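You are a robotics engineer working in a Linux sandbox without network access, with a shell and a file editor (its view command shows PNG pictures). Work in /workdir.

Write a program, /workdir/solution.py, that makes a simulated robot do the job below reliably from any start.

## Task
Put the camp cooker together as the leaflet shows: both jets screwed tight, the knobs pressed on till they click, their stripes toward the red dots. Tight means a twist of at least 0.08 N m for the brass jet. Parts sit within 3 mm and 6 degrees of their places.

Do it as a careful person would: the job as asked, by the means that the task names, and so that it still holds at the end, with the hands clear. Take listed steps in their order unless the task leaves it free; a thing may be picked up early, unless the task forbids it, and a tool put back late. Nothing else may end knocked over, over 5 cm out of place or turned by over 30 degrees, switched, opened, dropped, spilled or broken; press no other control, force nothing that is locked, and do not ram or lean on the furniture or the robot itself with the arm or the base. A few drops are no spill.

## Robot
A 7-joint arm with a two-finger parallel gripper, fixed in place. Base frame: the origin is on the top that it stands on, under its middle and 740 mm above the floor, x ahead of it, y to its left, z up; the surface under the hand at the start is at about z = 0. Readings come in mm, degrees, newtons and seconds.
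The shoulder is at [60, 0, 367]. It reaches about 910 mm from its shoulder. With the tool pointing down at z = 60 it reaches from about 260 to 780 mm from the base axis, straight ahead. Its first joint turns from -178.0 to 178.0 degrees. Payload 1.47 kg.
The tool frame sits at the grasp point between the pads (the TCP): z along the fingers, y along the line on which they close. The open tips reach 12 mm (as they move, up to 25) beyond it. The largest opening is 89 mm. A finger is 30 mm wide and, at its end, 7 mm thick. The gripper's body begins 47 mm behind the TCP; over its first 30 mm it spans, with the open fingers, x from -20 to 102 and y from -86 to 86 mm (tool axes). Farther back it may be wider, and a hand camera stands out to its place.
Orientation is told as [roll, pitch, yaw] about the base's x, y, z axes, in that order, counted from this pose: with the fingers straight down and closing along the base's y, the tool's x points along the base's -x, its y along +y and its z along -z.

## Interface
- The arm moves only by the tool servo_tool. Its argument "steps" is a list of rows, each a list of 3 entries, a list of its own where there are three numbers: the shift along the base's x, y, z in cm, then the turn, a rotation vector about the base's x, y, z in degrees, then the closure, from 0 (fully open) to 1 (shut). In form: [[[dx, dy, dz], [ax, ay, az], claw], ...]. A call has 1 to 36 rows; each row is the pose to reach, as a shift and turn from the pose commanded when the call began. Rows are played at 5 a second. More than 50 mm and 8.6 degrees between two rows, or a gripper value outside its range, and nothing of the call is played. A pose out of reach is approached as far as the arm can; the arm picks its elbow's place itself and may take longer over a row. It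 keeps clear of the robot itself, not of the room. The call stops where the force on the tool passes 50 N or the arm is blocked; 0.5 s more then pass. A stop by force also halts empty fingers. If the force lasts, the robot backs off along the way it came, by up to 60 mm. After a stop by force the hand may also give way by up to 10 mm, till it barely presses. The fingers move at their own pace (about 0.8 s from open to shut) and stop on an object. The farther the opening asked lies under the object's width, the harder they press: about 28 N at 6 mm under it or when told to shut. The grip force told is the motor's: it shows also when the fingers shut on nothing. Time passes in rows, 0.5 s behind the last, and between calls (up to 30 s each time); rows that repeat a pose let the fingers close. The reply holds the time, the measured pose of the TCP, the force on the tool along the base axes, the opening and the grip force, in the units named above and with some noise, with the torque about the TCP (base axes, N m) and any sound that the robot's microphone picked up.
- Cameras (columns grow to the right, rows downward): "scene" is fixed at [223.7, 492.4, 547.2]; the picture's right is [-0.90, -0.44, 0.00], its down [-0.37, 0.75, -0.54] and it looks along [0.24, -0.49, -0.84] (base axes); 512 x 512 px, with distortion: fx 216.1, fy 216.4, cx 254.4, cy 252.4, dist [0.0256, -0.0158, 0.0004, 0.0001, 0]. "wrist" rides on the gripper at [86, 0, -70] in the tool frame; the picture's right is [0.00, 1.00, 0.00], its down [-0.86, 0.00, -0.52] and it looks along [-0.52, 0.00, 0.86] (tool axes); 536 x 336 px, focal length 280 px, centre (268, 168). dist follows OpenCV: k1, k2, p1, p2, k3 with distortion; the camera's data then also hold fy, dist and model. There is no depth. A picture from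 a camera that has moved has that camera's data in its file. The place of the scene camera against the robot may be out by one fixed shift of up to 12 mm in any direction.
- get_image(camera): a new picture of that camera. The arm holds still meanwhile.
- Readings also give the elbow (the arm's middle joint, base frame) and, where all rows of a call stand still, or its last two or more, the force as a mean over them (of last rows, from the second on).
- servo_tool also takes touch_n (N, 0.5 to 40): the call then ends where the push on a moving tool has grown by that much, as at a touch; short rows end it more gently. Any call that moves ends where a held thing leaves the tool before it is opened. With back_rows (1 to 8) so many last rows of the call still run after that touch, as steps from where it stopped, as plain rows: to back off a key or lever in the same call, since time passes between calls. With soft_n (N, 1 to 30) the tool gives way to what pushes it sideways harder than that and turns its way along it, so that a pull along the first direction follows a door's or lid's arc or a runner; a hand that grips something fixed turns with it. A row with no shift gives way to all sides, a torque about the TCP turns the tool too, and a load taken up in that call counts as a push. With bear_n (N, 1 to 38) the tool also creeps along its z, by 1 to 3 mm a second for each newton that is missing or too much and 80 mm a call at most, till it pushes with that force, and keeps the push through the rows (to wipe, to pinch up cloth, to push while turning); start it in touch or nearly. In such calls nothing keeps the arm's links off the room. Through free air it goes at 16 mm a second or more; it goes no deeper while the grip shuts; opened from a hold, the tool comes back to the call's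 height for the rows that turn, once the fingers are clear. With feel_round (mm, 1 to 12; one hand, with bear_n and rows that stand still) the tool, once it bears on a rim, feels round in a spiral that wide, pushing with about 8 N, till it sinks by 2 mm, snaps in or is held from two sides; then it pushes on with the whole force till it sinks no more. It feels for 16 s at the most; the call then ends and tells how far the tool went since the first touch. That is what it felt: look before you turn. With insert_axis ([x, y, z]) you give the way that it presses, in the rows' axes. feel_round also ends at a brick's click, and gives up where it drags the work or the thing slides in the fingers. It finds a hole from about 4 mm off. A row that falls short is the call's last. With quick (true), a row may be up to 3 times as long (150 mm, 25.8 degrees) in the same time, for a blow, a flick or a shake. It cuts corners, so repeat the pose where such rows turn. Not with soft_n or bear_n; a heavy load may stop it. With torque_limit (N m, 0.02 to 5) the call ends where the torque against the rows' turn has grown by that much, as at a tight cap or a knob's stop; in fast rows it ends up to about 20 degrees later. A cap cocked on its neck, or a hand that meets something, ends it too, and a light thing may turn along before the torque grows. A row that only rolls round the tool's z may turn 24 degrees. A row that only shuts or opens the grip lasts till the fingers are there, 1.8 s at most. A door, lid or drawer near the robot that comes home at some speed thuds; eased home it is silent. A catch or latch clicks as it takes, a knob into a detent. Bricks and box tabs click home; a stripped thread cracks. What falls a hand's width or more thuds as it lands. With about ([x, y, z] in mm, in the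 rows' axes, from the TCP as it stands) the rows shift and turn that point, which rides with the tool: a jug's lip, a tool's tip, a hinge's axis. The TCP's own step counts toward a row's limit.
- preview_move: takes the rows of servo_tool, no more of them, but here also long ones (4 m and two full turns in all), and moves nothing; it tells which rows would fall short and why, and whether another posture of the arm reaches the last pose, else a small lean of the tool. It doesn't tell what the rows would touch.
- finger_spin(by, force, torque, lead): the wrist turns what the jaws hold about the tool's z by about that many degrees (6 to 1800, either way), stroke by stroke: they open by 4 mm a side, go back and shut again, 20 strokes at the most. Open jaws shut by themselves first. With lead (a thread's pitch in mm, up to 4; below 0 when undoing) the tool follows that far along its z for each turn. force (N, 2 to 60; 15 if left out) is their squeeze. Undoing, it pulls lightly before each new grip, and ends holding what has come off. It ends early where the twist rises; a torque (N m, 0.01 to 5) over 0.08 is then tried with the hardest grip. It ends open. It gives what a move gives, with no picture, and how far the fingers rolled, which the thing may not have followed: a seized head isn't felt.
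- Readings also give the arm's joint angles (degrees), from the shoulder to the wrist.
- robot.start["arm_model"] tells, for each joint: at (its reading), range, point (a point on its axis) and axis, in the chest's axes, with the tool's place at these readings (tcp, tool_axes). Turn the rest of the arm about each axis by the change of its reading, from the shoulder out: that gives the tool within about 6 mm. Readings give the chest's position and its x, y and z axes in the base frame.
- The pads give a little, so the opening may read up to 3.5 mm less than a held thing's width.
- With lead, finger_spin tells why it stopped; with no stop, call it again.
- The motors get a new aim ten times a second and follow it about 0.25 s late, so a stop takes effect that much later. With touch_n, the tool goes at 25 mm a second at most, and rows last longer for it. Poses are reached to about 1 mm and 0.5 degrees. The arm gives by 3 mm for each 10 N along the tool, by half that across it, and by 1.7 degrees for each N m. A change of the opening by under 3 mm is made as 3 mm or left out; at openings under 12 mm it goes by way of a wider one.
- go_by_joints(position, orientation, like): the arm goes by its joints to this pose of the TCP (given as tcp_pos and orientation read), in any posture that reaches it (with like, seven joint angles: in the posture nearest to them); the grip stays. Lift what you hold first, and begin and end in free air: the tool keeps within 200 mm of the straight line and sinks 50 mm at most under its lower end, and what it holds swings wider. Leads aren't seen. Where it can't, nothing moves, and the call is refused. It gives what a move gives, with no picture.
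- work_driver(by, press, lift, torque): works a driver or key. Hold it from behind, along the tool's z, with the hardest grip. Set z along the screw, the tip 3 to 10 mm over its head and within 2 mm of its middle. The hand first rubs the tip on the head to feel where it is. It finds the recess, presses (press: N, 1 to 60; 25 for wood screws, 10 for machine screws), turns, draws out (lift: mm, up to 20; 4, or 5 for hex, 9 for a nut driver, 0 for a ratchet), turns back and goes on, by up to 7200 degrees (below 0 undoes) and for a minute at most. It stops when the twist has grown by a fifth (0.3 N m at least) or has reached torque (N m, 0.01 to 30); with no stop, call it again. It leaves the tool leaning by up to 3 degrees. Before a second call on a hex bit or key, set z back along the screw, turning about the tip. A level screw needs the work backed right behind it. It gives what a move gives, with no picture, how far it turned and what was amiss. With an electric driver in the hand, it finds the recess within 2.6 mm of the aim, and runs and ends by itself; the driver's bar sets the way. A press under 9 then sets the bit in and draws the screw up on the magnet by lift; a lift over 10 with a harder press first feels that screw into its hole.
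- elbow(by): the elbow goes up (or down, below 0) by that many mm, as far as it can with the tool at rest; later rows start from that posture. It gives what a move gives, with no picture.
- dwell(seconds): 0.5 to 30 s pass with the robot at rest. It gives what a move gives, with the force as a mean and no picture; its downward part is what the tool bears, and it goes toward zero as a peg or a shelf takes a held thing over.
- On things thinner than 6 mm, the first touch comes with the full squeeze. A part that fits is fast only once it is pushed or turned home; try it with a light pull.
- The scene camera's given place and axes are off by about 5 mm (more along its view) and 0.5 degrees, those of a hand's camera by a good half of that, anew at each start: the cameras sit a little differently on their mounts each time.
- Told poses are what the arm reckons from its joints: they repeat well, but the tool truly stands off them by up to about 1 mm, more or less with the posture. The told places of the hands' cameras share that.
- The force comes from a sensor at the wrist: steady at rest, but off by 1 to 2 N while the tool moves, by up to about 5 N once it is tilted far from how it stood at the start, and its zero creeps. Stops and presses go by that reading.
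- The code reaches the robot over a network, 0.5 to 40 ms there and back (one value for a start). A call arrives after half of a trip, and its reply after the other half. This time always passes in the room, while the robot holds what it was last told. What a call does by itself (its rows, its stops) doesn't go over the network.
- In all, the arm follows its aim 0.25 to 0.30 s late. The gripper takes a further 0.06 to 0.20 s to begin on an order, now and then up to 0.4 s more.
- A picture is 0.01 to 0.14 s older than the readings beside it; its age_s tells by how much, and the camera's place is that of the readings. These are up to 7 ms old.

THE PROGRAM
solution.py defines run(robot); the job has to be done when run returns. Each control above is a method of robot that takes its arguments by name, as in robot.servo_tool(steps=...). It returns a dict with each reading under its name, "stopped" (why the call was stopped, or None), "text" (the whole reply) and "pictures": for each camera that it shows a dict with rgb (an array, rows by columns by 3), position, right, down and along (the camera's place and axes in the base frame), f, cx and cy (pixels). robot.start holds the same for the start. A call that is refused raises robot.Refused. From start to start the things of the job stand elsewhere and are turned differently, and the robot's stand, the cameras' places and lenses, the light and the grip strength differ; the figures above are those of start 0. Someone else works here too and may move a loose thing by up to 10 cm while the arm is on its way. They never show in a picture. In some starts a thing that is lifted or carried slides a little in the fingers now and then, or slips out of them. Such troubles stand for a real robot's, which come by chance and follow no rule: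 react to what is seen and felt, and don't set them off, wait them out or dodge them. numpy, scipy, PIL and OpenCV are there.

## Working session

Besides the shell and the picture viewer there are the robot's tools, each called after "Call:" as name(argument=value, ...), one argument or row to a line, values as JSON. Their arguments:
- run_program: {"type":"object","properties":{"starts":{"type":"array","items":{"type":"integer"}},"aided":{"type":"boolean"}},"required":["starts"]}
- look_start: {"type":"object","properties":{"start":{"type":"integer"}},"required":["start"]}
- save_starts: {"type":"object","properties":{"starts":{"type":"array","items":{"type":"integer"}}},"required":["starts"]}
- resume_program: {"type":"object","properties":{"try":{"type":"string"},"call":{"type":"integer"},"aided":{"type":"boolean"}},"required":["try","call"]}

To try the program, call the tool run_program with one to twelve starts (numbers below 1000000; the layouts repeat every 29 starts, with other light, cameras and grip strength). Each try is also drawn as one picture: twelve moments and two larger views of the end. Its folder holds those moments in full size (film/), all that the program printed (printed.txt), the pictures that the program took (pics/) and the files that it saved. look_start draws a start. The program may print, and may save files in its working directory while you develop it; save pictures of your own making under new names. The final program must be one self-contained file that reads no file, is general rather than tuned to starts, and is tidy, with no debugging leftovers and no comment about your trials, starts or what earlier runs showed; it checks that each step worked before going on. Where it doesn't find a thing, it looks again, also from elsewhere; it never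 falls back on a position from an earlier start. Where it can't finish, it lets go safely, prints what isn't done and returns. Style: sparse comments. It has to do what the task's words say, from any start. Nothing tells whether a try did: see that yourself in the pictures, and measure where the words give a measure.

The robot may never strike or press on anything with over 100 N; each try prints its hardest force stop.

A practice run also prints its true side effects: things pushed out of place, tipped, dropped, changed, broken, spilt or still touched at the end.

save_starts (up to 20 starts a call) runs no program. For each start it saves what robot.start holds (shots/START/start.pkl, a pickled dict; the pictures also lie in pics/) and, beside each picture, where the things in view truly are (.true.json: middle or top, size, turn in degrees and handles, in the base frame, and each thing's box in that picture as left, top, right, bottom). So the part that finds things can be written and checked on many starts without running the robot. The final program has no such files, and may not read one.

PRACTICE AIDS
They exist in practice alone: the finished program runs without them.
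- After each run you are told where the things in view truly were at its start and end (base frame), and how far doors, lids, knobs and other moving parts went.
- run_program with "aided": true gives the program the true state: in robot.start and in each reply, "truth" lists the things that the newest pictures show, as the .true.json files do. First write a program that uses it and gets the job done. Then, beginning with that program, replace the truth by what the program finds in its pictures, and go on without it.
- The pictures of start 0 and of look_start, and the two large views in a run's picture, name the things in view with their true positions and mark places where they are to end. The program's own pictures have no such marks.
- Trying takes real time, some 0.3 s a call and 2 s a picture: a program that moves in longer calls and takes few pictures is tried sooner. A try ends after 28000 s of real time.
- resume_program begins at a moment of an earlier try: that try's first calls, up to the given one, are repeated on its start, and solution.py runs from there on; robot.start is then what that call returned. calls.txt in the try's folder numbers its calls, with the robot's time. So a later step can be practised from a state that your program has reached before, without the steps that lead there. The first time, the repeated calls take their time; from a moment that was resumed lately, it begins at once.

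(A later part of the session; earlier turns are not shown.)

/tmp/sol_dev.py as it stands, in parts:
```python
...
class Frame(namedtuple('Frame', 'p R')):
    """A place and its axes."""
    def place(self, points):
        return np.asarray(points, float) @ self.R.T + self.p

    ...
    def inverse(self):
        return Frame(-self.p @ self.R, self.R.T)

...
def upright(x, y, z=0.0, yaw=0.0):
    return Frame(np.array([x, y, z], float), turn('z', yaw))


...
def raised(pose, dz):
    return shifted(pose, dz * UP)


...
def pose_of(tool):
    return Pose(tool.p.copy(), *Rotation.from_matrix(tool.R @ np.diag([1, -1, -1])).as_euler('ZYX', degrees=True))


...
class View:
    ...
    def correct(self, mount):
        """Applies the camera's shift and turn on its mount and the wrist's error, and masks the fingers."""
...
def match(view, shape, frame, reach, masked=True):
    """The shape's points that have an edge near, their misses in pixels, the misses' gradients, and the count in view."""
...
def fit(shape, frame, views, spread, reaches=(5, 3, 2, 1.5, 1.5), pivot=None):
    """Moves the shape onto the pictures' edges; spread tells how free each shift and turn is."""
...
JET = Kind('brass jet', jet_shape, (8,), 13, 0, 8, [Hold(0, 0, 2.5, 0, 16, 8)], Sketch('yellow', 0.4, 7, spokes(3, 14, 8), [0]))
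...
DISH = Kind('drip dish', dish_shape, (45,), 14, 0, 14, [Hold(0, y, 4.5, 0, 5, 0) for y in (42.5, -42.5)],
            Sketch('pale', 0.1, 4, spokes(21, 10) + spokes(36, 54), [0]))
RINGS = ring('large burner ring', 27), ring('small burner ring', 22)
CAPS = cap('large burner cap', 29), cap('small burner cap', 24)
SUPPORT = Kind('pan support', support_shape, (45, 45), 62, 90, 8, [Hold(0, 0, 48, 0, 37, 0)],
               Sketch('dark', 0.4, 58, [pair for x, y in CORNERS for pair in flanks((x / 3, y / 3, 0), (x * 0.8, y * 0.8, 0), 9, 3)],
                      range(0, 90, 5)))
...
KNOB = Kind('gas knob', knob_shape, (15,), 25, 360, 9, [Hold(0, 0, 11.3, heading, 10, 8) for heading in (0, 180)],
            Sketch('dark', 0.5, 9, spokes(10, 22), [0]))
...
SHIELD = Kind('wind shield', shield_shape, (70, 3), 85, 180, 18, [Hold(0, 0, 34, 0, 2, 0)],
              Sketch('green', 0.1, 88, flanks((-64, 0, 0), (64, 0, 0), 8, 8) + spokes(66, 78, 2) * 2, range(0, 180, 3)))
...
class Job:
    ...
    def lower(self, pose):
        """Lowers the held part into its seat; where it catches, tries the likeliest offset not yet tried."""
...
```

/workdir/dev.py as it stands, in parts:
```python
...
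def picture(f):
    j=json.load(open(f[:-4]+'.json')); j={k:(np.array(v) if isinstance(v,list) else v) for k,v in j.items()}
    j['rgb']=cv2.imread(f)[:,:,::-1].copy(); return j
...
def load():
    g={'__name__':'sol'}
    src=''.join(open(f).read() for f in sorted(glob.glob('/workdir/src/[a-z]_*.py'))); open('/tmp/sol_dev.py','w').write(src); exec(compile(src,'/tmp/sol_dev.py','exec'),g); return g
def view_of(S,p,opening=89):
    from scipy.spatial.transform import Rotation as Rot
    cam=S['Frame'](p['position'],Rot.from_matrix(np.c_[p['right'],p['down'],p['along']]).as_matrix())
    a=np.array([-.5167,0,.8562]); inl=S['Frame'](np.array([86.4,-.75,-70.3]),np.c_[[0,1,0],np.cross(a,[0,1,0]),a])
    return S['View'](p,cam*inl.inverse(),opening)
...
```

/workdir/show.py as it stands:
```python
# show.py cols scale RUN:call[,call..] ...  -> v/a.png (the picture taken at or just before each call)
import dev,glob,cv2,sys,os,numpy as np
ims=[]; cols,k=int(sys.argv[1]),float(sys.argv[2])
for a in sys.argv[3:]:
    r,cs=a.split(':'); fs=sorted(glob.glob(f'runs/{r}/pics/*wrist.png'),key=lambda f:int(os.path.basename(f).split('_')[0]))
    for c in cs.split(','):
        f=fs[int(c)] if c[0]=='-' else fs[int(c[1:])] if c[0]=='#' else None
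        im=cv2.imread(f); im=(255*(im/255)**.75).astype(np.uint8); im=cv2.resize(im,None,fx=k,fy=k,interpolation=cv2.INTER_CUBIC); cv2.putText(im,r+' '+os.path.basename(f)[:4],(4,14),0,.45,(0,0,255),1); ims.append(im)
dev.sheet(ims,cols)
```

```bash
cd /workdir && sed -n 25,100p runs/070_start67/log.txt | cut -c1-200; cat dbg.py
```

```text
[125 #23 408s]     check_load [-0.   1.4  0.6] [-0.  0. -0.] 0.85
[125 #23 408s]     check_case [0.1 0.3 0.2] [-0.  -0.   0.1] 0.76
[127 #23 414s]     touch [-0.1 -0.1  6.3] [-0.3  0.5 -0.2] w 5.2
[131 #24 418s]     looks_seated [-0.3  0.2 -0. ] [-0. -0.  0.] 0.87
[131 #24 418s] DRIP DISH [ 385.3 -165.9] cost 3 lean 0  r365 b-33 t3 r235 b-9 t0
[136 #25 426s]     again [-0.5  0.5 -0. ] -0.0
[141 #26 431s]     grip [ 0.7  1.5 -0. ] [-0.  0. -0.] 0.88
[142 #26 432s]     width 5.2
[144 #27 438s]     check_load [-0.   1.8  0.9] [-0.  0. -0.] 0.78
[144 #27 438s]     check_case [-0.7 -0.1  0.3] [0. 0. 0.] 0.83
[146 #27 444s]     touch [ 0.2 -0.2  6.4] [-0.4 -0.2  0.5] w 5.2
[150 #28 447s]     looks_seated [ 0.5 -0.3  0. ] [-0.  0. -0.] 0.83
[150 #28 447s] LARGE BURNER RING [ 110.6 -204.8] cost 1 lean 3  r211 b-76 t-3 r287 b34 t-3
[157 #29 458s]     again [-0.3  1.7 -0. ] -0.0
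[162 #30 464s]     grip [-0.4 -0.6  0. ] [-0.  0.  0.] 0.69
[163 #30 465s]     width 53.2
[172 #31 482s]     check_load [-0.1 -0.3 -1.9] [ 0. -0. -0.] 0.17
[172 #31 482s]     check_case [0.6 0.5 0.4] [ 0. -0.  0.] 0.76
[174 #31 487s]     touch [ 0.1  0.2 11.9] [0.  0.2 0.4] w 52.8
[177 #31 491s]     touch [ 0.8  0.6 17.8] [ 1.9  1.5 -1.1] w 52.8
[180 #31 495s]     touch [-0.7 -0.8 11.8] [-0.5  0.5  0.5] w 52.8
[182 #31 497s]     touch [ 0.   0.8 11.8] [-0.5  0.5  1. ] w 52.8
[184 #31 499s]     touch [ 0.4  0.3 11.9] [-0.1  0.5  0.4] w 52.8
[186 #31 502s]     touch [ 0.1  0.9 11.8] [-0.8  4.3 -0.3] w 52.8
[188 #31 504s]     touch [-0.1 -0.5 11.7] [-0.2  3.8 -0.2] w 52.8
[192 #31 508s]     touch [ 0.6 -0.4 23.1] [0.9 1.8 0.9] w 52.8
[195 #31 513s]     touch [-1.2 -1.2 12.1] [-0.3  0.1  0.7] w 52.8
[198 #31 516s]     touch [ 0.6  0.1 21. ] [ 1.   0.3 -0.9] w 52.8
[201 #31 519s]     touch [-0.4 -0.4 21.6] [ 0.   0.1 -0.9] w 52.8
[204 #31 523s]     touch [ 0.6  0.1 22.3] [ 0.3  0.3 -0.3] w 52.8
[207 #31 526s]     touch [-1.2  0.  21.8] [-0.9  1.2 -1.2] w 52.8
[210 #31 530s]     touch [-0.3 -0.6 19.2] [ 0.4 -0.1 -0.5] w 52.8
[213 #31 533s]     touch [ 0.8  0.8 22.3] [-0.2  0.4 -0.8] w 52.8
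[216 #31 536s]     touch [-0.3  0.5 22.5] [-1.   0.9 -0.4] w 52.8
[219 #31 542s]     touch [ 0.3 -0.6 12.3] [0.2 0.4 0.6] w 52.8
[222 #31 545s]     touch [ 1.4  0.8 22.9] [1.5 1.1 0.1] w 52.8
[225 #31 548s]     touch [-1.6 -0.6 24.1] [0.3 0.1 0.2] w 52.8
[228 #31 551s]     touch [ 0.3 -0.3 23.8] [0.1 0.1 0.1] w 52.8
[229 #31 552s] TROUBLE the large burner ring does not go into its seat
[231 #31 556s] STOP servo_tool stopped in row 12: the held thing left the tool; the commanded pose is now the measured one [440.7, 133.2, 116.0] [-0.2, 0.8, 0.6] [20.9, 13.8, -1.6, 139.8, 1.4, 30.0, 2
[231 #31 556s] TROUBLE stopped in row 12: the held thing left the tool; the commanded pose is now the measured one
[258 #39 608s] SEEK large burner ring 1.56 [428.  266.   23.4] tilt 70 [(array([428., 265.,  25.]), 67)]
[258 #39 608s] REGRIP cost 11 [428.  263.5  45. ] tw -145 15 -> -50.0 -0
[267 #39 633s]   rest (array([ 375.5, -229.2,   30.2]), 30)
[299 #43 687s] SEEK large burner ring 2.02 [ 393.8 -232.6   16.7] tilt 1 [(array([ 394., -233.,   17.]), 0)]
[299 #43 687s] LARGE BURNER RING [ 394.  -232.8] cost 0 lean 0  r407 b-34 t-2 r287 b34 t-3
[303 #44 702s]     again [-0.  -0.1 -0. ] 0.0
[308 #45 708s]     grip [ 0.4 -0.3  0. ] [-0.  0. -0.] 0.69
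[309 #45 709s]     width 53.5
[316 #46 722s]     check_load [ 0.   0.2 -0.2] [-0.  0.  0.] 0.75
[316 #46 722s]     check_case [-0.1 -0.1  0.4] [ 0.  0. -0.] 0.74
[318 #46 728s]     touch [0.3 0.3 6.3] [-0.2  0.  -0.2] w 53.5
[322 #47 731s]     looks_seated [ 0.  -0.2  0. ] [-0. -0. -0.] 0.88
[322 #47 731s] SMALL BURNER RING [441.5  31.6] cost 3 lean 0  r382 b4 t145 r238 b0 t0
[325 #48 739s]     again [-0.7 -0.1  0. ] 0.0
[330 #49 745s]     grip [ 0.4 -0.1  0. ] [-0. -0. -0.] 0.91
[331 #49 746s]     width 43.6
[337 #50 756s]     check_load [ 0.   0.  -0.3] [-0.  0. -0.] 0.78
[337 #50 756s]     check_case [-0.3  0.   0.2] [ 0.  0. -0.] 0.74
[339 #50 762s]     touch [ 0.1 -0.1  5.9] [0.  0.5 0.2] w 43.6
[343 #51 765s]     looks_seated [0.1 0.1 0. ] [ 0. -0. -0.] 0.92
[343 #51 765s] LARGE BURNER CAP [ 239.1 -391.6] cost 0 lean 0  r430 b-65 t-4 r286 b34 t-3
[348 #52 772s]     again [ 0.1  0.4 -0. ] 0.0
[353 #53 778s]     grip [-0.2 -0.1 -0. ] [-0. -0.  0.] 0.49
[354 #53 779s]     width 58.0
[360 #54 793s]     check_load [ 0.  -0.2 -0.4] [ 0.  0. -0.] 0.43
[360 #54 793s]     check_case [0.5 0.2 0.4] [0. 0. 0.] 0.72
[362 #54 798s]     touch [-0.   0.   6.8] [-0.2  0.   0.1] w 58.0
[366 #55 802s]     looks_seated [-0.7 -0.1 -0. ] [-0. -0.  0.] 0.90
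[366 #55 802s] SMALL BURNER CAP [ 440.1 -372.9] cost 0 lean 0  r532 b-44 t4 r238 b0 t0
[372 #56 810s]     again [ 0.9  0.2 -0. ] 0.0
[377 #57 816s]     grip [-0.7  0.6 -0. ] [-0. -0. -0.] 0.50
[378 #57 818s]     width 47.5
[381 #58 826s]     check_load [ 0.   0.7 -0.8] [-0. -0. -0.] 0.58
[381 #58 826s]     check_case [-0.6  0.1  0.3] [ 0. -0. -0.] 0.74
[383 #58 830s]     touch [-0.   0.2  6.7] [-0.2  0.4  0.3] w 47.5


# ======== development log (not part of the final file)
np.set_printoptions(precision=1, suppress=True, linewidth=200)
import pickle as _pk, traceback as _tb, time as _time
_J = {}
_L = []
def _log(*a): _L.append(' '.join(map(str, ('[%d #%d %.0fs]' % (_J.get('n', 0), _J.get('pic', 0), _J.get('t', 0)), *a))))
def _wrap(cls, name, after=None, before=None):
    f = getattr(cls, name) if isinstance(cls, type) else cls[name]
    def g(*a, **k):
        if before: before(*a, **k)
        r = f(*a, **k)
        if after: after(r, *a, **k)
        return r
    setattr(cls, name, g) if isinstance(cls, type) else cls.__setitem__(name, g)
class _R:
    Refused = None
    def __init__(s, r): s.r = r; s.start = r.start; s.Refused = r.Refused
    def __getattr__(s, name):
        def call(**k):
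            _J['n'] = _J.get('n', 0) + 1
            o = getattr(s.r, name)(**k); _J['t'] = o.get('t', _J.get('t', 0))
            if name == 'get_image': _J['pic'] = _J.get('pic', 0) + 1
            if 'truth' in o: _J['truth'] = o['truth']
            if 'joint angles' in o: _J['last'] = o
            st = o.get('stopped')
            so = [l for l in o['text'].split('\n') if l.startswith('stops so far')]
            if so and so != _J.get('so'): _J['so'] = so; _log('STOP FORCE', so[0][13:], name, (st or '')[:70], o['tcp_pos'], o['joint angles'], o['wrist_force'])
            if name == 'finger_spin': _log('spin', o['tcp_pos'], st and st[:60], o.get('fingers rolled'), o.get('strokes'), o['wrist_torque'], o['width'])
            elif (st and 'changed by as much' not in st and 'sank' not in st) or 'out of reach' in o['text']: _log('STOP', name, st, o['tcp_pos'], o['wrist_force'], o['joint angles'], o['text'][-150:].replace('\n', '|') if not st else '')
            if 'heard' in o: _log('heard', o['heard'], o['wrist_force'])
            return o
        return call
def _fit_log(r, shape, frame, views, spread, *a, **k):
    if _J.get('fit'):
        d = frame.inverse() * r[0]; ax = views[0].tool.R
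        _log('   ', _J['fit'], (r[0].p - frame.p) @ ax, Rotation.from_matrix(r[0].R @ frame.R.T).as_rotvec(degrees=True) @ ax, '%.2f' % r[1])
_wrap(globals(), 'fit', _fit_log)
def _tag(name):
    f = getattr(Job, name)
    def g(*a, **k):
        old = _J.get('fit'); _J['fit'] = name
        try: return f(*a, **k)
        finally: _J['fit'] = old
    setattr(Job, name, g)
for _n in ('grip', 'check_load', 'check_case', 'lean_on_wall'): _tag(_n)
def _mute(name):
    f = globals()[name]
    def g(*a, **k):
        old = _J.get('fit'); _J['fit'] = None
        try: return f(*a, **k)
        finally: _J['fit'] = old
    globals()[name] = g
_mute('find_stray'); _mute('find_parts'); _mute('find_case')
def _plan_log(p, job, kind, seat):
    if p.hold is None: return _log('NO PLAN TROUBLE', kind.name, p.part.frame.p)
    a, b = grasp_pose(p.hold, p.part.frame, p.take, p.lean), grasp_pose(p.hold, p.seat, p.leave, p.lean)
    _log(kind.name.upper(), p.part.frame.p[:2], 'cost %.0f lean %d' % (p.cost, p.lean), 'detour' * (p.seat is not seat), *['r%d b%d t%d' % (*polar(q.p), twist(q)) for q in (a, b)])
_wrap(Job, 'choose', _plan_log)
def _touch_log(r, arm, goal, *a, **k):
    if r: _log('    touch', arm.tool.p - goal.p, arm.force, 'w', arm.width)
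_wrap(Arm, 'touch', _touch_log)
_wrap(Job, 'thread', lambda r, job, pose: _log('    felt', (job.arm.tool.p - pose.p) @ turn('z', pose.heading)))
_wrap(Job, 'take', lambda r, job, plan: _log('    width', job.arm.width))
_wrap(Job, 'survey', lambda r, job: _log('SURVEY', len(job.loose), 'of', len(job.todo), job.case.p, '%.1f' % job.case.yaw, job.mount, job.leaflet and job.leaflet.p))
_wrap(Job, '__init__', lambda r, job, robot: _J.update(job=job))
def _trouble(s, *a): Exception.__init__(s, *a); _log('TROUBLE', *a)
Trouble.__init__ = _trouble
_KINDS = {k.name: k for k in (JET, DISH, *RINGS, *CAPS, SUPPORT, KNOB, SHIELD)}
_SNAP = {}
def _f(f): return f and (f.p.tolist(), f.R.tolist())
def _F(f): return f and Frame(np.array(f[0]), np.array(f[1]))
def _snap(job, *a):
    _SNAP[_J.get('n', 0)] = dict(mount=job.mount.tolist(), case=_f(job.case), leaflet=_f(job.leaflet), loose=[(p.kind.name, _f(p.frame)) for p in job.loose],
        table=[p.tolist() for p in job.table], rack=[_f(f) for f in job.rack], done=len(job.done), claw=job.arm.claw)
_wrap(Job, 'advance', before=lambda job: job.case and job.astray is None and _snap(job))
_tag('looks_seated')
_wrap(globals(), 'face_tint', lambda r, place, view: _log('FACE %.2f' % r, view.sees(place.place([[(x, 0, z) for x in range(-60, 61, 5)] for z in (44, 118)])).sum(1), place.local(view.camera.p)))
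_wrap(Job, 'find_again', lambda r, job, part, view: _log('    again', part.frame.local(r.p), '%.1f' % (r.yaw - part.frame.yaw)))
_wrap(globals(), 'bead_offset', lambda r, place, view: _log('      bead', r, [(place.local(c), t) for c, t in _near(SHIELD, place.p)]))
def _near(kind, p):
    T = sorted([t for t in _J.get('truth', []) if t['name'] == kind.name], key=lambda t: np.linalg.norm(np.array(t['centre']) - p))
    return [(np.array(t['centre']), t['tilt']) for t in T[:1]]
_wrap(Job, 'seek', lambda r, job, kind, *a: _log('SEEK', kind.name, '%.2f' % r[0], *([r[1].place(BODIES[kind].middle), 'tilt %.0f' % r[1].tilt, _near(kind, r[1].p)] if r[1] else [])))
_wrap(globals(), 'plan_regrip', lambda r, *a: _log('REGRIP cost %.0f' % r.cost, *([r.pose.p, 'tw %.0f' % twist(r.pose), r.pose.lean, '->', r.lean, '%.0f' % r.twist] if r.pose else [])))
_wrap(globals(), 'plan_rest', lambda r, *a: _log('  rest', r and (r.p, round(twist(r)))))
_wrap(Job, 'drag', before=lambda *a: _log('DRAG'))
_wrap(Job, 'take_by_edges', before=lambda job, f, pose, side: _log('EDGES', side, '%.0f' % twist(pose)))
_wrap(Job, 'lean_on_wall', lambda r, job: _log('LEANS'))
_wrap(Job, 'take_leaning', before=lambda job, f, s: _log('LEANS take', job.case.local(f.p)))
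def _restore(d):
    survey = Job.survey
    def first(job):
        Job.survey = survey; job.lost = False
        job.mount, job.case, job.leaflet = np.r_[d['mount'], 0, 0, 0][:9], _F(d['case']), _F(d['leaflet'])
        job.loose = [Part(_KINDS[n], _F(f)) for n, f in d['loose']]; job.table = [np.array(p) for p in d['table']] + list(job.leaflet.place([(-200, 60, 0), (200, 60, 0)])); job.rack = [_F(f) for f in d['rack']]
        job.done, job.todo, job.arm.claw = list(STEPS[:d['done']]), list(STEPS[d['done']:]), d['claw']
    Job.survey = first
_run = run
def run(robot):
    t0 = _time.process_time()
    try: _run(_R(robot))
    except Exception: print(_tb.format_exc()[-600:])
    __import__('json').dump(_SNAP, open('snap.json', 'w'))
    open('log.txt', 'w').write('\n'.join(_L))
    print('\n'.join([l[:110] for l in _L if any(w in l for w in ('TROUBLE', 'FORCE', 'SURVEY', 'detour', 'SEEK', 'REGRIP', 'DRAG', 'EDGES', 'LEANS'))][:_J.get('lines', 18)]))
    print('END', _J['t'], 'todo', [k.name for k, _ in _J['job'].todo])
    _log('END cpu %.0f' % (_time.process_time() - t0))
```

```bash
cd /workdir && python3 show.py 2 1.5 "070_start67:#30,#31,#45,#46" && cat src/e_parts.py
```

```text
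def jet_shape(eye):
    return outline(eye, [(7.8, 0.3), (7.8, 10.7), (6.4, 11.9)], 32, 0)


def dish_shape(eye):
    return np.vstack([circle(45.15, 14, 48), circle(42.6, 14, 48), circle(15.7, 2, 32)])


def ring_shape(radius):
    return lambda eye: np.vstack([circle(radius, 34, 48), circle(16.2, 34, 28)])


def cap_shape(radius):
    return lambda eye: outline(eye, [(radius, 7), (radius, 13)], 48, 1)


def knob_shape(eye):
    """The stripe points along x."""
    base = outline(eye, [(14.7, 0.3), (14.7, 10.4)], 32, 1)
    fin = rectangle(0, 0, 14.3, 3.7, 25, [10, 4], 1)
    sight = base[:, :3] - eye
    behind_fin = [np.all(np.abs(eye[:2] + sight[:, :2] * ((z - eye[2]) / sight[:, 2:])) < [15, 4.5], axis=1) for z in range(11, 26, 2)]
    sight = fin[:, :3] - eye
    clear = np.linalg.norm(eye[:2] + sight[:, :2] * ((10.4 - eye[2]) / sight[:, 2:]), axis=1) > 15.5
    far = (sight * fin[:, 3:6]).sum(1) > 0
    return np.vstack([base[~np.any(behind_fin, axis=0)], fin[clear & far], rectangle(7.5, 0, 6.05, 2.05, 25, [7, 2], -1)])


def support_shape(eye):
    rows = []
    for (x, y), (x2, y2) in zip(CORNERS, CORNERS[1:] + CORNERS[:1]):
        rows += [bar(eye, (x / 10, y / 10, 61.5), (x, y, 61.5), 2.35, 10, 7), rod(eye, (x, y, 28), (x2, y2, 28), 1.8, 7)]
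        if np.hypot(x - eye[0], y - eye[1]) > 0.25 * eye[2]:
            rows.append(rod(eye, (x, y, -3), (x, y, 50), 2.75, 7))
    return np.vstack(rows)


def bead_ends(eye):
    return np.vstack([stroke((end, y - 0.7, z), (end, y + 0.7, z), (np.sign(end), 0, 0), 6, 0)
                      for end in (-70, 70) for z in [82 + (-2.4 if (eye[0] - end) * end > 0 else 2.4)] for y in (-1.8, 1.8)])


def shield_shape(eye):
    """The bead along the top and, from the side, the upright edges."""
    rows = [rod(eye, (-70, 0, 82), (70, 0, 82), 3, 24, 0), bead_ends(eye)]
    if abs(eye[1]) > 15:
        rows += [stroke((end, 0, 25), (end, 0, 78), (np.sign(end), 0, 0), 14, 0) for end in (-70, 70)]
    return np.vstack(rows)


def spokes(inside, outside, count=12):
    return [(inside * unit(a), outside * unit(a)) for a in np.arange(count) * 360 / count]


def flanks(a, b, width, count):
    side = np.cross(np.subtract(b, a), UP)
    side *= width / np.linalg.norm(side)
    return [(p, p + s * side) for p in np.linspace(a, b, count) for s in (-1, 1)]


# A sketch finds a thing from above: at a height, a tint is stronger at the first point of each pair.
Sketch = namedtuple('Sketch', 'tint contrast height pairs yaws')
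# A hold: the fingertips' place on the part (lowest corner's height), the tool's heading there, the part's
# width there, and how far the fingers shift along the part when the tool leans.
Hold = namedtuple('Hold', 'x y tips heading width shift')
LEANS = sorted(range(-30, 31, 3), key=abs)


class Kind:
    """symmetry is the least turn that leaves the part the same; entry is how far it goes down into its seat;
    sag is how far it can slide down in the fingers and still be held."""

    def __init__(self, name, shape, half, height, symmetry, entry, holds, sketch):
        self.name, self.shape, self.half, self.height = name, shape, half, height
        self.symmetry, self.entry, self.holds, self.sketch = symmetry, entry, holds, sketch
        self.spare_holds, self.slack, self.sag, self.leans = [], 18.0, 0.0, LEANS
        if len(half) == 1:
            self.blocks, rim = [(0, 0, 0, 0, 0, half[0], height)], circle(half[0], 0, 16)
        else:
            self.blocks, rim = [(0, 0, 0, *half, 0, height)], rectangle(0, 0, *half, 0, [12, 8], 0)
        self.points = np.vstack([rim[:, :3], rim[::2, :3] / 2, rim[:, :3] + height * UP])


def ring(name, radius):
    return Kind(name, ring_shape(radius + 0.05), (radius,), 34, 0, 12.5, [Hold(0, 0, 19, 0, 2 * radius, 0)],
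                Sketch('pale', 0.1, 34, spokes(radius - 3, radius + 4) + spokes(19, 12, 8), [0]))


def cap(name, radius):
    return Kind(name, cap_shape(radius - 0.1), (radius,), 15, 0, 7, [Hold(0, 0, 3.5, 0, 2 * radius, 6)],
                Sketch('dark', 0.5, 11, spokes(radius - 3, radius + 4), [0]))


JET = Kind('brass jet', jet_shape, (8,), 13, 0, 8, [Hold(0, 0, 2.5, 0, 16, 8)], Sketch('yellow', 0.4, 7, spokes(3, 14, 8), [0]))
JET.leans = [0]
DISH = Kind('drip dish', dish_shape, (45,), 14, 0, 14, [Hold(0, y, 4.5, 0, 5, 0) for y in (42.5, -42.5)],
            Sketch('pale', 0.1, 4, spokes(21, 10) + spokes(36, 54), [0]))
RINGS = ring('large burner ring', 27), ring('small burner ring', 22)
CAPS = cap('large burner cap', 29), cap('small burner cap', 24)
SUPPORT = Kind('pan support', support_shape, (45, 45), 62, 90, 8, [Hold(0, 0, 48, 0, 37, 0)],
               Sketch('dark', 0.4, 58, [pair for x, y in CORNERS for pair in flanks((x / 3, y / 3, 0), (x * 0.8, y * 0.8, 0), 9, 3)],
                      range(0, 90, 5)))
SUPPORT.blocks = [(0, 0, 45, 58, 0, 3, 62), (0, 0, -45, 58, 0, 3, 62), (0, 0, 0, 41, 41, 3, 31)]
KNOB = Kind('gas knob', knob_shape, (15,), 25, 360, 9, [Hold(0, 0, 11.3, heading, 10, 8) for heading in (0, 180)],
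            Sketch('dark', 0.5, 9, spokes(10, 22), [0]))
KNOB.spare_holds = [Hold(0, 0, 2.5, heading, 29.4, 8) for heading in range(0, 360, 30)]
SHIELD = Kind('wind shield', shield_shape, (70, 3), 85, 180, 18, [Hold(0, 0, 34, 0, 2, 0)],
              Sketch('green', 0.1, 88, flanks((-64, 0, 0), (64, 0, 0), 8, 8) + spokes(66, 78, 2) * 2, range(0, 180, 3)))
SHIELD.spare_holds, SHIELD.slack, SHIELD.sag, SHIELD.leans = [Hold(0, 0, 60, 0, 6, 0)], 13.0, 38.0, LEANS[:11]
SOCKETS = Sketch('dark', 0.3, 62, [np.add(pair, [x + dx, dy, 0]) for x in SIDES for dx, dy in CORNERS for pair in spokes(1, 14, 4)],
                 range(0, 180, 2))
LEAFLET = Sketch('pale', 0.08, 2, [(p + [0, 6, 0], p - [0, 6, 0]) for p in np.linspace((-200, 0, 0), (200, 0, 0), 14)]
                 + [(np.array([s * 200, 8, 0]), np.array([s * 222, 8, 0])) for s in (-1, 1)] * 2, np.arange(-130, -49, 1.5))
```

View /workdir/v/a.png

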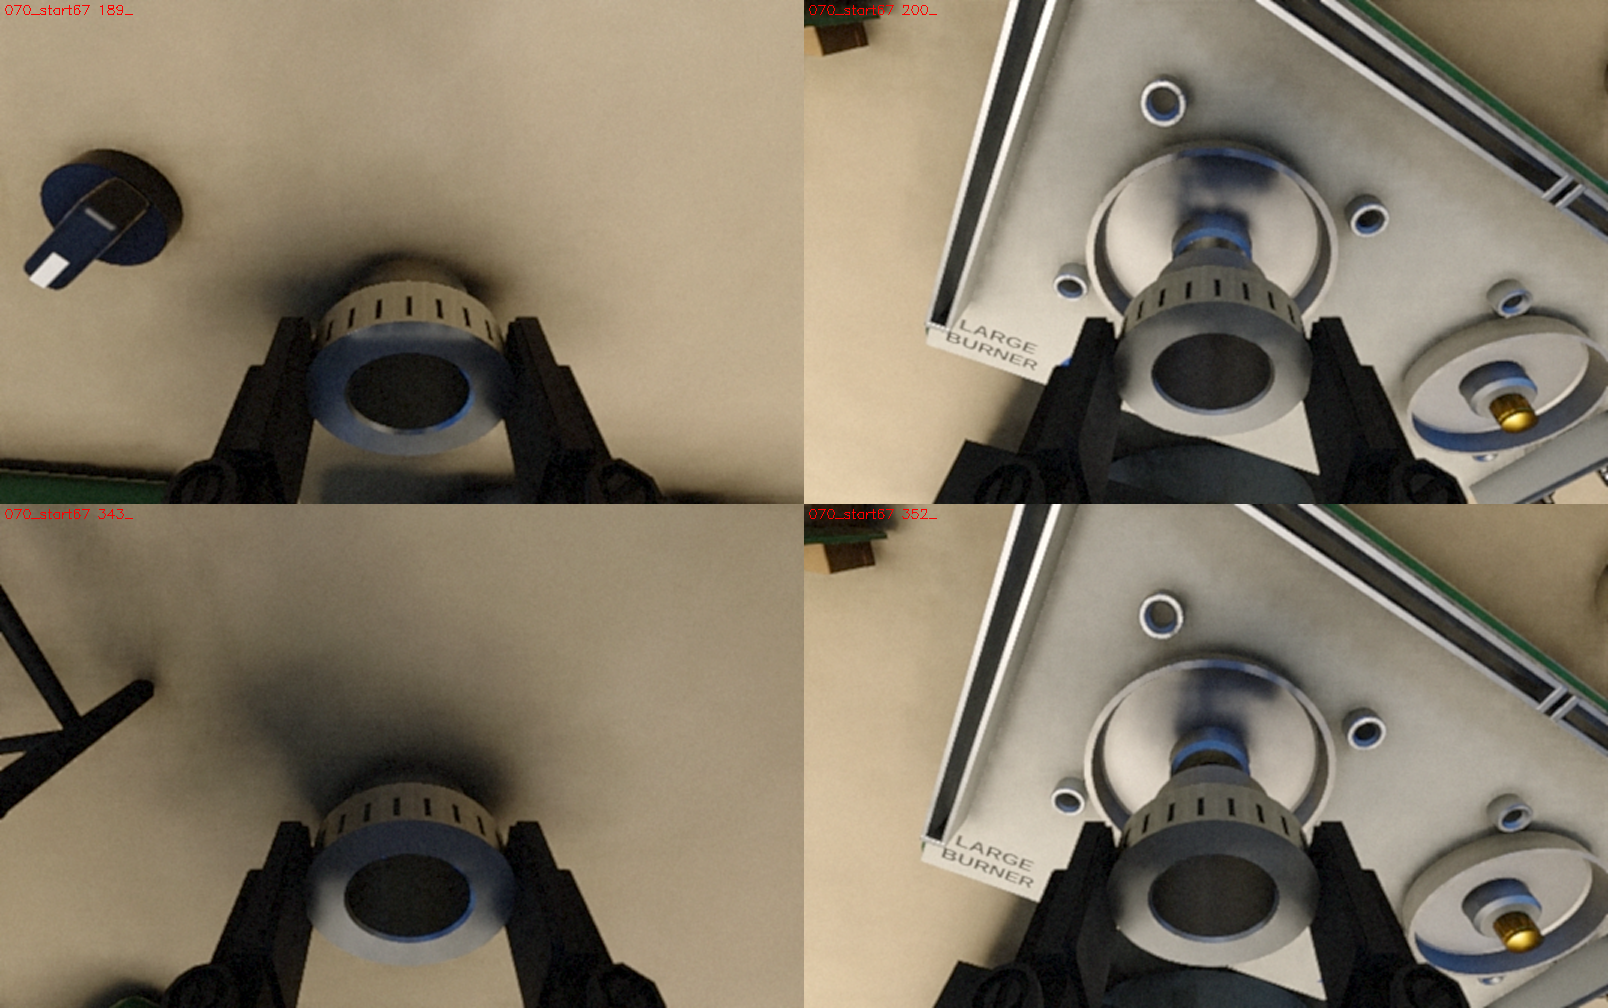

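```bash
cd /workdir && cat dev.py show.py ed.py verdict.py; cat src/b_view.py
```

```text
import json,glob,os,cv2,numpy as np,sys
np.set_printoptions(precision=2,suppress=True,linewidth=170)
def picture(f):
    j=json.load(open(f[:-4]+'.json')); j={k:(np.array(v) if isinstance(v,list) else v) for k,v in j.items()}
    j['rgb']=cv2.imread(f)[:,:,::-1].copy(); return j
def dataset(run):
    fs=sorted(glob.glob(f'runs/{run}/pics/*wrist.png'))[1:]; log=json.load(open(f'runs/{run}/log.json'))
    T={}
    for l in log:
        for t in l['truth']: T[(t['name'],tuple(t['centre']))]=t
    return [picture(f) for f in fs],log,list(T.values())
def load():
    g={'__name__':'sol'}
    src=''.join(open(f).read() for f in sorted(glob.glob('/workdir/src/[a-z]_*.py'))); open('/tmp/sol_dev.py','w').write(src); exec(compile(src,'/tmp/sol_dev.py','exec'),g); return g
def view_of(S,p,opening=89):
    from scipy.spatial.transform import Rotation as Rot
    cam=S['Frame'](p['position'],Rot.from_matrix(np.c_[p['right'],p['down'],p['along']]).as_matrix())
    a=np.array([-.5167,0,.8562]); inl=S['Frame'](np.array([86.4,-.75,-70.3]),np.c_[[0,1,0],np.cross(a,[0,1,0]),a])
    return S['View'](p,cam*inl.inverse(),opening)
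def overlay(S,v,items,k=4,box=None,size=None,gamma=.7):
    im=(255*(np.clip(v.rgb[:,:,::-1],0,255)/255)**gamma).astype(np.uint8); im[v.free==0]=im[v.free==0]*.7+[60,0,0]
    U=[v.project(S['moved'](sh(fr.local(v.camera.p)),fr)[:,:3]) for sh,fr in items]
    if box is None:
        A=np.vstack(U); lo=np.clip(A.min(0)-8,0,[500,300]); hi=np.clip(A.max(0)+8,lo+20,[536,336]); box=(int(lo[0]),int(lo[1]),int(hi[0]),int(hi[1]))
    x0,y0,x1,y1=box
    if size: k=size/max(x1-x0,y1-y0)
    im=cv2.resize(im[y0:y1,x0:x1],None,fx=k,fy=k,interpolation=cv2.INTER_CUBIC)
    for u in np.vstack(U) if U else []:
        if np.abs(u).max()<2000: cv2.circle(im,(int(((u[0]-x0+.5)*k-.5)*8),int(((u[1]-y0+.5)*k-.5)*8)),9,(0,0,255),-1,cv2.LINE_AA,3)
    return im
def sheet(ims,cols,out='/workdir/v/a.png'):
    h=max(i.shape[0] for i in ims); w=max(i.shape[1] for i in ims); M=np.zeros(((len(ims)+cols-1)//cols*h,cols*w,3),np.uint8)
    for k,i in enumerate(ims): M[k//cols*h:k//cols*h+i.shape[0],k%cols*w:k%cols*w+i.shape[1]]=i
    cv2.imwrite(out,M)
def shot_truth(s):
    T={}
    for f in glob.glob(f'/workdir/shots/{s}/pics/*.true.json'):
        j=json.load(open(f)); j=[v for v in j.values() if isinstance(v,list) and v and isinstance(v[0],dict)][0]
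        for t in j: T[t['name'],tuple(t['centre'])]=t
    return list(T.values())
# show.py cols scale RUN:call[,call..] ...  -> v/a.png (the picture taken at or just before each call)
import dev,glob,cv2,sys,os,numpy as np
ims=[]; cols,k=int(sys.argv[1]),float(sys.argv[2])
for a in sys.argv[3:]:
    r,cs=a.split(':'); fs=sorted(glob.glob(f'runs/{r}/pics/*wrist.png'),key=lambda f:int(os.path.basename(f).split('_')[0]))
    for c in cs.split(','):
        f=fs[int(c)] if c[0]=='-' else fs[int(c[1:])] if c[0]=='#' else None
        im=cv2.imread(f); im=(255*(im/255)**.75).astype(np.uint8); im=cv2.resize(im,None,fx=k,fy=k,interpolation=cv2.INTER_CUBIC); cv2.putText(im,r+' '+os.path.basename(f)[:4],(4,14),0,.45,(0,0,255),1); ims.append(im)
dev.sheet(ims,cols)
def sub(f,a,b):
    f='/workdir/'+f if f.startswith('src') or f.endswith('.py') else sorted(__import__('glob').glob(f'/workdir/src/{f}_*.py'))[0]
    s=open(f).read(); assert s.count(a)>=1,(f,a); open(f,'w').write(s.replace(a,b))
def cut(f,a,b,new):
    f='/workdir/'+f if f.startswith('src') or f.endswith('.py') else sorted(__import__('glob').glob(f'/workdir/src/{f}_*.py'))[0]
    s=open(f).read(); i=s.index(a); j=s.index(b,i) if b else len(s); open(f,'w').write(s[:i]+new+s[j:])
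_MID = {JET: 76, DISH: 62, RINGS[0]: 74, RINGS[1]: 74, CAPS[0]: 93, CAPS[1]: 93, SUPPORT: 86, KNOB: 70, SHIELD: 97.7}
_run2 = _run
def _run(robot):
    _run2(robot)
    job = _J['job']
    if "truth" not in robot.start or job.case is None: return
    n, T = len(_L), []
    for k in (0, 1):
        job.arm.hop(eased(Pose(job.case.p + 330 * UP - 60 * unit(polar(job.case.p)[1]) + 90 * (2 * k - 1) * job.case.R[:, 0], polar(job.case.p)[1], -10)))
        job.look(); T += _J['truth']
    out = []
    def near(kind, p): return min([t for t in T if t['name'] == kind.name], key=lambda t: np.linalg.norm(t['centre'] - p), default=None)
    pairs = [(np.array([*s.p[:2], _MID[k]]), near(k, job.case.place([*s.p[:2], _MID[k]]))) for k, s in STEPS[2:12]]
    pairs = [(a, np.array(t['centre'], float)) for a, t in pairs if t and np.linalg.norm(t['centre'] - job.case.place(a)) < 9]
    if len(pairs) > 3:
        x = least_squares(lambda x: np.concatenate([(upright(x[0], x[1], 0, x[2]).place(a) - b)[:2] for a, b in pairs]), [*job.case.p[:2], job.case.yaw], loss='soft_l1').x
        job.case = upright(x[0], x[1], 0, x[2])
    for i, (kind, seat) in enumerate(STEPS):
        p = job.case.place([*seat.p[:2], _MID[kind]])
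        c = sorted([t for t in T if t['name'] == kind.name], key=lambda t: np.linalg.norm(t['centre'] - p))
        if not c or kind is JET and np.linalg.norm(c[0]['centre'] - p) > 50:
            out += ['%d unseen' % i] * (kind not in (JET, *RINGS)); continue
        e = (c[0]['centre'] - p) @ job.case.R; yaw = wrap(c[0]["yaw"] - job.case.yaw - seat.yaw * (kind is not KNOB), kind.symmetry or 1)
        if np.linalg.norm(e[:2]) > 2.6 or abs(e[2]) > 1.4 or c[0]['tilt'] > 4 or abs(yaw) > 3.5:
            out.append('%d %s %s tilt %d yaw %.0f' % (i, kind.name, e, c[0]['tilt'], yaw))
    print('tilts', [t['tilt'] for t in {tuple(t['centre']): t for t in T if t['name'] == SHIELD.name}.values()])
    print('VERDICT', '; '.join(out) or 'all right')


# ---------------------------------------------------------------- pictures

def finger_reach(opening):
    """How far the fingertips reach beyond the TCP."""
    return np.sqrt(55.0 ** 2 - ((opening - 18) / 2) ** 2) - 30


class View:
    """One picture of the hand's camera, and what is read from it."""

    def __init__(self, picture, tool, opening):
        self.rgb = cv2.GaussianBlur(picture['rgb'].astype(np.float32), (0, 0), 0.6)
        self.rgb *= np.clip(155 / (np.percentile(self.rgb[..., 1], 90) + 1), 0.8, 6)
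        R = np.column_stack([picture[k] for k in ('right', 'down', 'along')])
        self.told = Frame(np.array(picture['position'], float), Rotation.from_matrix(R).as_matrix())
        self.wrist = Frame(tool.p, np.column_stack([turn('z', polar(tool.p)[1])[:, :2], tool.R[:, 2]]))
        self.camera, self.tool, self.told_tool = self.told, tool, tool
        self.f, self.centre = picture['f'], np.array([picture['cx'], picture['cy']]) - 0.5
        self.opening = opening
        self.correct(np.zeros(9))

    def correct(self, mount):
        """Applies the camera's shift and turn on its mount and the wrist's error, and masks the fingers."""
        self.tool, camera = (nudged(f, np.r_[0, 0, 0, mount[6:]], self.wrist) for f in (self.told_tool, self.told))
        self.camera = nudged(camera, mount[:6], camera)
        self.free = np.zeros(self.rgb.shape[:2], np.float32)
        self.free[4:-4, 4:-4] = 1
        inner, tip = self.opening / 2, finger_reach(self.opening)
        margin = 0.7 if mount.any() else 3.0
        for side in (-1, 1):
            corners = [(x * (15 + margin), side * (inner + y), tip + z) for x in (-1, 1)
                       for y, z in ((-margin, margin), (7 + margin, margin), (16 + margin, -20), (-margin, -60), (34, -60))]
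            hull = cv2.convexHull(self.project(self.tool.place(corners)).round().astype(np.int32))
            cv2.fillConvexPoly(self.free, hull, 0)

    def project(self, points):
        q = self.camera.local(points)
        return q[..., :2] / np.maximum(q[..., 2:], 1.0) * self.f + self.centre

    def on_plane(self, pixels, z):
        rays = np.insert((np.asarray(pixels) - self.centre) / self.f, 2, 1, axis=-1) @ self.camera.R.T
        return self.camera.p + rays * ((z - self.camera.p[2]) / np.minimum(rays[..., 2:], -1e-3))

    @staticmethod
    def sample(image, pixels, mode=cv2.INTER_LINEAR):
        maps = np.resize(pixels.astype(np.float32), (pixels.size // 8192 + 1, min(pixels.size // 2 + 1, 4096), 2))
        values = cv2.remap(image, maps, None, mode).reshape(-1, *image.shape[2:])
        return values[:pixels.size // 2].reshape(pixels.shape[:-1] + image.shape[2:])

    def sees(self, points):
        return self.sample(self.free, self.project(points), cv2.INTER_NEAREST) > 0

    def edges(self, rows, reach):
        """Looks across each model edge for the picture's edge: its pixel, normal and strength."""
        points, outward, along, polarity = rows[:, :3], rows[:, 3:6], rows[:, 6:9], rows[:, 9:]
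        at = self.project(points)
        normal = (self.project(points + 0.1 * along) - at)[:, ::-1] * [-1, 1]
        normal /= np.linalg.norm(normal, axis=1, keepdims=True) + 1e-9
        normal *= np.where(((self.project(points + 0.1 * outward) - at) * normal).sum(1, keepdims=True) < 0, -1, 1)
        offsets = np.arange(-reach - 1, reach + 1.01, 0.5)
        profile = self.sample(self.rgb, at[:, None] + offsets[:, None] * normal[:, None], cv2.INTER_CUBIC)
        step, offsets = profile[:, 2:] - profile[:, :-2], offsets[1:-1]
        slope = np.where(polarity == 0, np.sqrt((step ** 2).mean(2)), polarity * step.mean(2))
        peak = (slope[:, 1:-1] >= slope[:, 2:]) & (slope[:, 1:-1] > slope[:, :-2])
        merit = peak * np.sqrt(np.maximum(slope[:, 1:-1], 0)) * np.exp(-0.7 * (offsets[1:-1] / reach) ** 2)
        k = merit.argmax(1) + 1
        a, b, c = (slope[np.arange(len(k)), k + i] for i in (-1, 0, 1))
        found = at + normal * (offsets[k] + np.clip(0.25 * (a - c) / (a - 2 * b + c - 1e-6), -0.5, 0.5))[:, None]
        return found, normal, b * (merit.max(1) > 0)


def moved(rows, frame):
    return np.column_stack([frame.place(rows[:, :3]), rows[:, 3:6] @ frame.R.T, rows[:, 6:9] @ frame.R.T, rows[:, 9]])


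def match(view, shape, frame, reach, masked=True):
    """The shape's points that have an edge near, their misses in pixels, the misses' gradients, and the count in view."""
    rows = moved(shape(frame.local(view.camera.p)), frame)
    rows = rows[view.sees(rows[:, :3]) | (not masked)]
    found, normal, strength = view.edges(rows, reach)
    keep = (strength > 5) & ((view.sample(view.free, found, cv2.INTER_NEAREST) > 0) | (not masked))
    points, found, normal = rows[keep, :3], found[keep], normal[keep]
    q = view.camera.local(points)
    gradient = np.column_stack([normal, -(normal * q[:, :2]).sum(1) / q[:, 2]]) * view.f / q[:, 2:]
    return points, ((view.project(points) - found) * normal).sum(1), gradient @ view.camera.R.T, len(rows)


def lever(points, gradient, centre, R):
    """How the misses change with a shift and a turn about the centre, along the axes R."""
    return np.column_stack([gradient @ R, np.radians(np.cross(points - centre, gradient) @ R)])


def robust_step(jacobian, miss, scale, spread, taken):
    step = np.zeros(len(spread))
    stiffness = (0.3 + scale) ** 2 / np.maximum(spread, 1e-4) ** 2
    for i in range(6):
        weighted = jacobian.T / (1 + ((miss + jacobian @ step) / (scale * (3, 2, 1)[min(i, 2)])) ** 2) ** 2
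        step = -np.linalg.solve(weighted @ jacobian + np.diag(stiffness), weighted @ miss + stiffness * taken)
    return step


def nudged(frame, step, pivot):
    R = Rotation.from_rotvec(pivot.R @ step[3:], degrees=True).as_matrix()
    return Frame(pivot.p + pivot.R @ step[:3] + R @ (frame.p - pivot.p), R @ frame.R)


def agreement(shape, frame, views):
    """The share of the shape's visible edges that the pictures show where they should be."""
    found = [match(view, shape, frame, 1.5) for view in views]
    return sum((np.abs(m[1]) < 0.9).sum() for m in found) / max(sum(m[3] for m in found), 12)


def fit(shape, frame, views, spread, reaches=(5, 3, 2, 1.5, 1.5), pivot=None):
    """Moves the shape onto the pictures' edges; spread tells how free each shift and turn is."""
    pivot, taken, start = pivot or frame, np.zeros(6), frame
    for reach in reaches:
        points, miss, gradient = (np.concatenate(part) for part in list(zip(*(match(v, shape, frame, reach) for v in views)))[:3])
        centre = pivot.p + pivot.R @ taken[:3]
        taken = taken + robust_step(lever(points, gradient, centre, pivot.R), miss, reach / 3, np.array(spread, float), taken)
        frame = nudged(start, taken, pivot)
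    return frame, agreement(shape, frame, views)


def calibrate(shape, frames, views):
    """Finds the camera's error on its mount, and the shape's place, from where each view alone puts the shape."""
    spread = np.array([20, 20, 0.3, 1e-3, 1e-3, 5, 3, 3, 3, 0.3, 0.3, 0.3, 0.2, 0.2, 0.7])
    start = upright(*frames[0].p[:2], 0, frames[0].yaw)
    models = [shape(alone.local(view.camera.p))[:, :3] for view, alone in zip(views, frames)]
    models = [model[view.sees(alone.place(model))] for view, alone, model in zip(views, frames, models)]
    pixels = [view.project(alone.place(model)) for view, alone, model in zip(views, frames, models)]

    def apply(x):
        for view in views:
            view.correct(x[6:])
        return nudged(start, x[:6], start)

    def misses(x):
        frame = apply(x * spread)
        return np.concatenate([x] + [0.1 * (v.project(frame.place(m)) - u).ravel() for v, m, u in zip(views, models, pixels)])

    taken = least_squares(misses, np.zeros(15), max_nfev=8).x * spread
    for reach in (4, 4, 3, 2, 1.5, 1.5):
        frame, jacobians, offsets = apply(taken), [], []
        for view in views:
            points, miss, gradient, _ = match(view, shape, frame, reach)
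            jacobians.append(np.column_stack([lever(points, gradient, frame.p, start.R),
                                              -lever(points, gradient, *view.camera),
                                              -lever(points, gradient, *view.wrist)[:, 3:]]))
            offsets.append(miss)
            points, miss, gradient, _ = match(view, open_fingers, view.tool, reach, masked=False)
            jacobians.append(np.pad(-lever(points, gradient, *view.camera), ((0, 0), (6, 3))))
            offsets.append(miss)
        taken = taken + robust_step(np.vstack(jacobians), np.concatenate(offsets), reach / 3, spread, taken)
    frame = apply(taken)
    return upright(*frame.p[:2], 0, frame.yaw), taken[6:]
```

```bash
cd /workdir; cat t_rest.py; ls runs | sed 's/_start.*//' | uniq -c | tail -30; cat > t_slide.py <<'E'
import dev,glob,re,json,os,sys,numpy as np
S=dev.load(); globals().update({k:v for k,v in S.items() if not k.startswith('__')})
K={k.name:k for k in (JET,DISH,*RINGS,*CAPS,SUPPORT,KNOB,SHIELD)}
def cases(pat):
    for run in sorted(glob.glob(pat)):
        if not os.path.exists(run+'/log.txt'): continue
        fs=sorted(glob.glob(run+'/pics/*wrist.png'),key=lambda f:int(os.path.basename(f).split('_')[0]))
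        snaps=json.load(open(run+'/snap.json'))
        if not snaps or len(fs)<30: continue
        mount=np.array(list(snaps.values())[0]['mount']); kind=None
        for l in open(run+'/log.txt'):
            m=re.match(r'\[(\d+) #(\d+) \S+\]\s+(.*)',l)
            if not m: continue
            n,k,t=int(m[1]),int(m[2]),m[3]
            nums=lambda s:[float(x) for x in re.findall(r'-?\d+\.?\d*',s)]
            name=t.split(' [')[0].lower()
            if name in K and t[0].isupper():
                kind=K[name]; xy=np.array(nums(t)[:2]); sn=[s for c,s in snaps.items() if int(c)<=n][-1]
                c=[Frame(np.array(f[0]),np.array(f[1])) for nm,f in sn['loose'] if nm==name and np.linalg.norm(np.array(f[0][:2])-xy)<1]
                fr=c[0] if c else None; held=None
            elif t.startswith('again') and fr: v=nums(t); fr=fr*upright(v[0],v[1],0,v[3])
            elif t.startswith('grip') and fr and kind is not SHIELD:
                v=dev.view_of(S,dev.picture(fs[k]),kind.holds[0].width); v.correct(mount)
                a,sh=fit(kind.shape,fr,[v],(1,1,0,0,0,2*bool(kind.symmetry)),(6,4,3,2,1.5)); held=v.tool.inverse()*a; g=sh
            elif t.startswith('check_load') and held is not None:
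                v=dev.view_of(S,dev.picture(fs[k]),kind.holds[0].width); v.correct(mount)
                yield run[5:],k,kind,held,v,g,t; held=None
if __name__=='__main__':
  for run,k,kind,held,v,g,t in cases('runs/0[5-7]*'):
    tool=v.tool; pads=upright(*tool.place([0,0,15]),pose_of(tool).heading); out=[]
    for d in (0,4,8,12):
        f,sh=fit(kind.shape,raised(tool*held,-d),[v],(0,1,4,0,0,0),(8,6,4,3,2,1.5),pads); out.append(((f.p-tool.place(held.p))[2],sh))
    b=max(out,key=lambda o:o[1])
    if abs(b[0]-out[0][0])>1 or b[0]<-1.5 or b[1]<.3: print(run,k,kind.name,'g %.2f'%g,' '.join('%.1f:%.2f'%o for o in out))
E
python3 t_slide.py
```

```text
import dev,glob,json,numpy as np,re
from multiprocessing import Pool
S=dev.load(); globals().update(S); __name__='x'
K={k.name:k for k in (JET,DISH,*RINGS,*CAPS,SUPPORT,KNOB,SHIELD)}
def F(f): return f and Frame(np.array(f[0]),np.array(f[1]))
def job_of(d):
    j=Job.__new__(Job); j.case,j.leaflet=F(d['case']),F(d['leaflet']); j.loose=[Part(K[n],F(f)) for n,f in d['loose']]
    j.table=[np.array(p) for p in d['table']]; j.rack=[F(f) for f in d['rack']]; j.done,j.todo=list(STEPS[:d['done']]),list(STEPS[d['done']:]); return j
def snaps(step):
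    out={}
    for f in sorted(glob.glob('runs/*/snap.json')):
        D=[d for d in json.load(open(f)).values() if d['done']==step and len(d['loose'])==16-step and d['leaflet']]
        if D: out[int(re.search(r'start(\d+)',f)[1])%29]=D[0]
    return out
def one(a):
    n,d=a; j=job_of(d); part=[p for p in j.loose if p.kind is CAPS[0]][0]; j.loose.remove(part) if False else None
    b=j.blocks(part); fr=Frame(np.array([400.,0,15]),turn('y',180)); r=plan_regrip(Part(CAPS[0],fr),np.array(STAND_BLOCKS,float))
    pts=np.vstack([hand_points(57),tool_at(r.pose).local(fr.place(BODIES[CAPS[0]].corners))])
    p=plan_rest(part.frame.p,r.lean,0,pts,b,j.table)
    return '%d:%s'%(n,p and '%d,%d t%d'%(*p.p[:2],round(twist(p))))
import sys
if sys.argv[0].endswith('t_rest.py'): print(' | '.join(map(one,sorted(snaps(6).items()))))
      2 041
      1 042
      1 043
      1 044
      1 045
      1 046
      1 047
      2 048
      6 049
      1 050
      1 051
      1 052
      1 053
      1 054
      8 055
      1 056
      1 057
      1 058
      1 059
      6 060
      1 061
      1 062
      1 063
      1 064
      3 065
      6 066
      1 067
      6 068
      1 069
      6 070
068_start63 65 gas knob g 0.59 -2.2:0.34 -2.2:0.35 -7.0:0.21 -10.7:0.20
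068_start64 58 gas knob g 0.57 -0.7:0.28 -0.8:0.27 -10.0:0.33 -10.1:0.33
070_start67 31 large burner ring g 0.68 0.9:0.13 -6.2:0.77 -6.2:0.79 -13.4:0.16
070_start67 66 pan support g 0.46 -6.1:0.52 -6.2:0.51 -6.3:0.50 -6.3:0.50
070_start67 73 gas knob g 0.48 -0.9:0.27 -1.0:0.27 -10.2:0.37 -10.2:0.37
```

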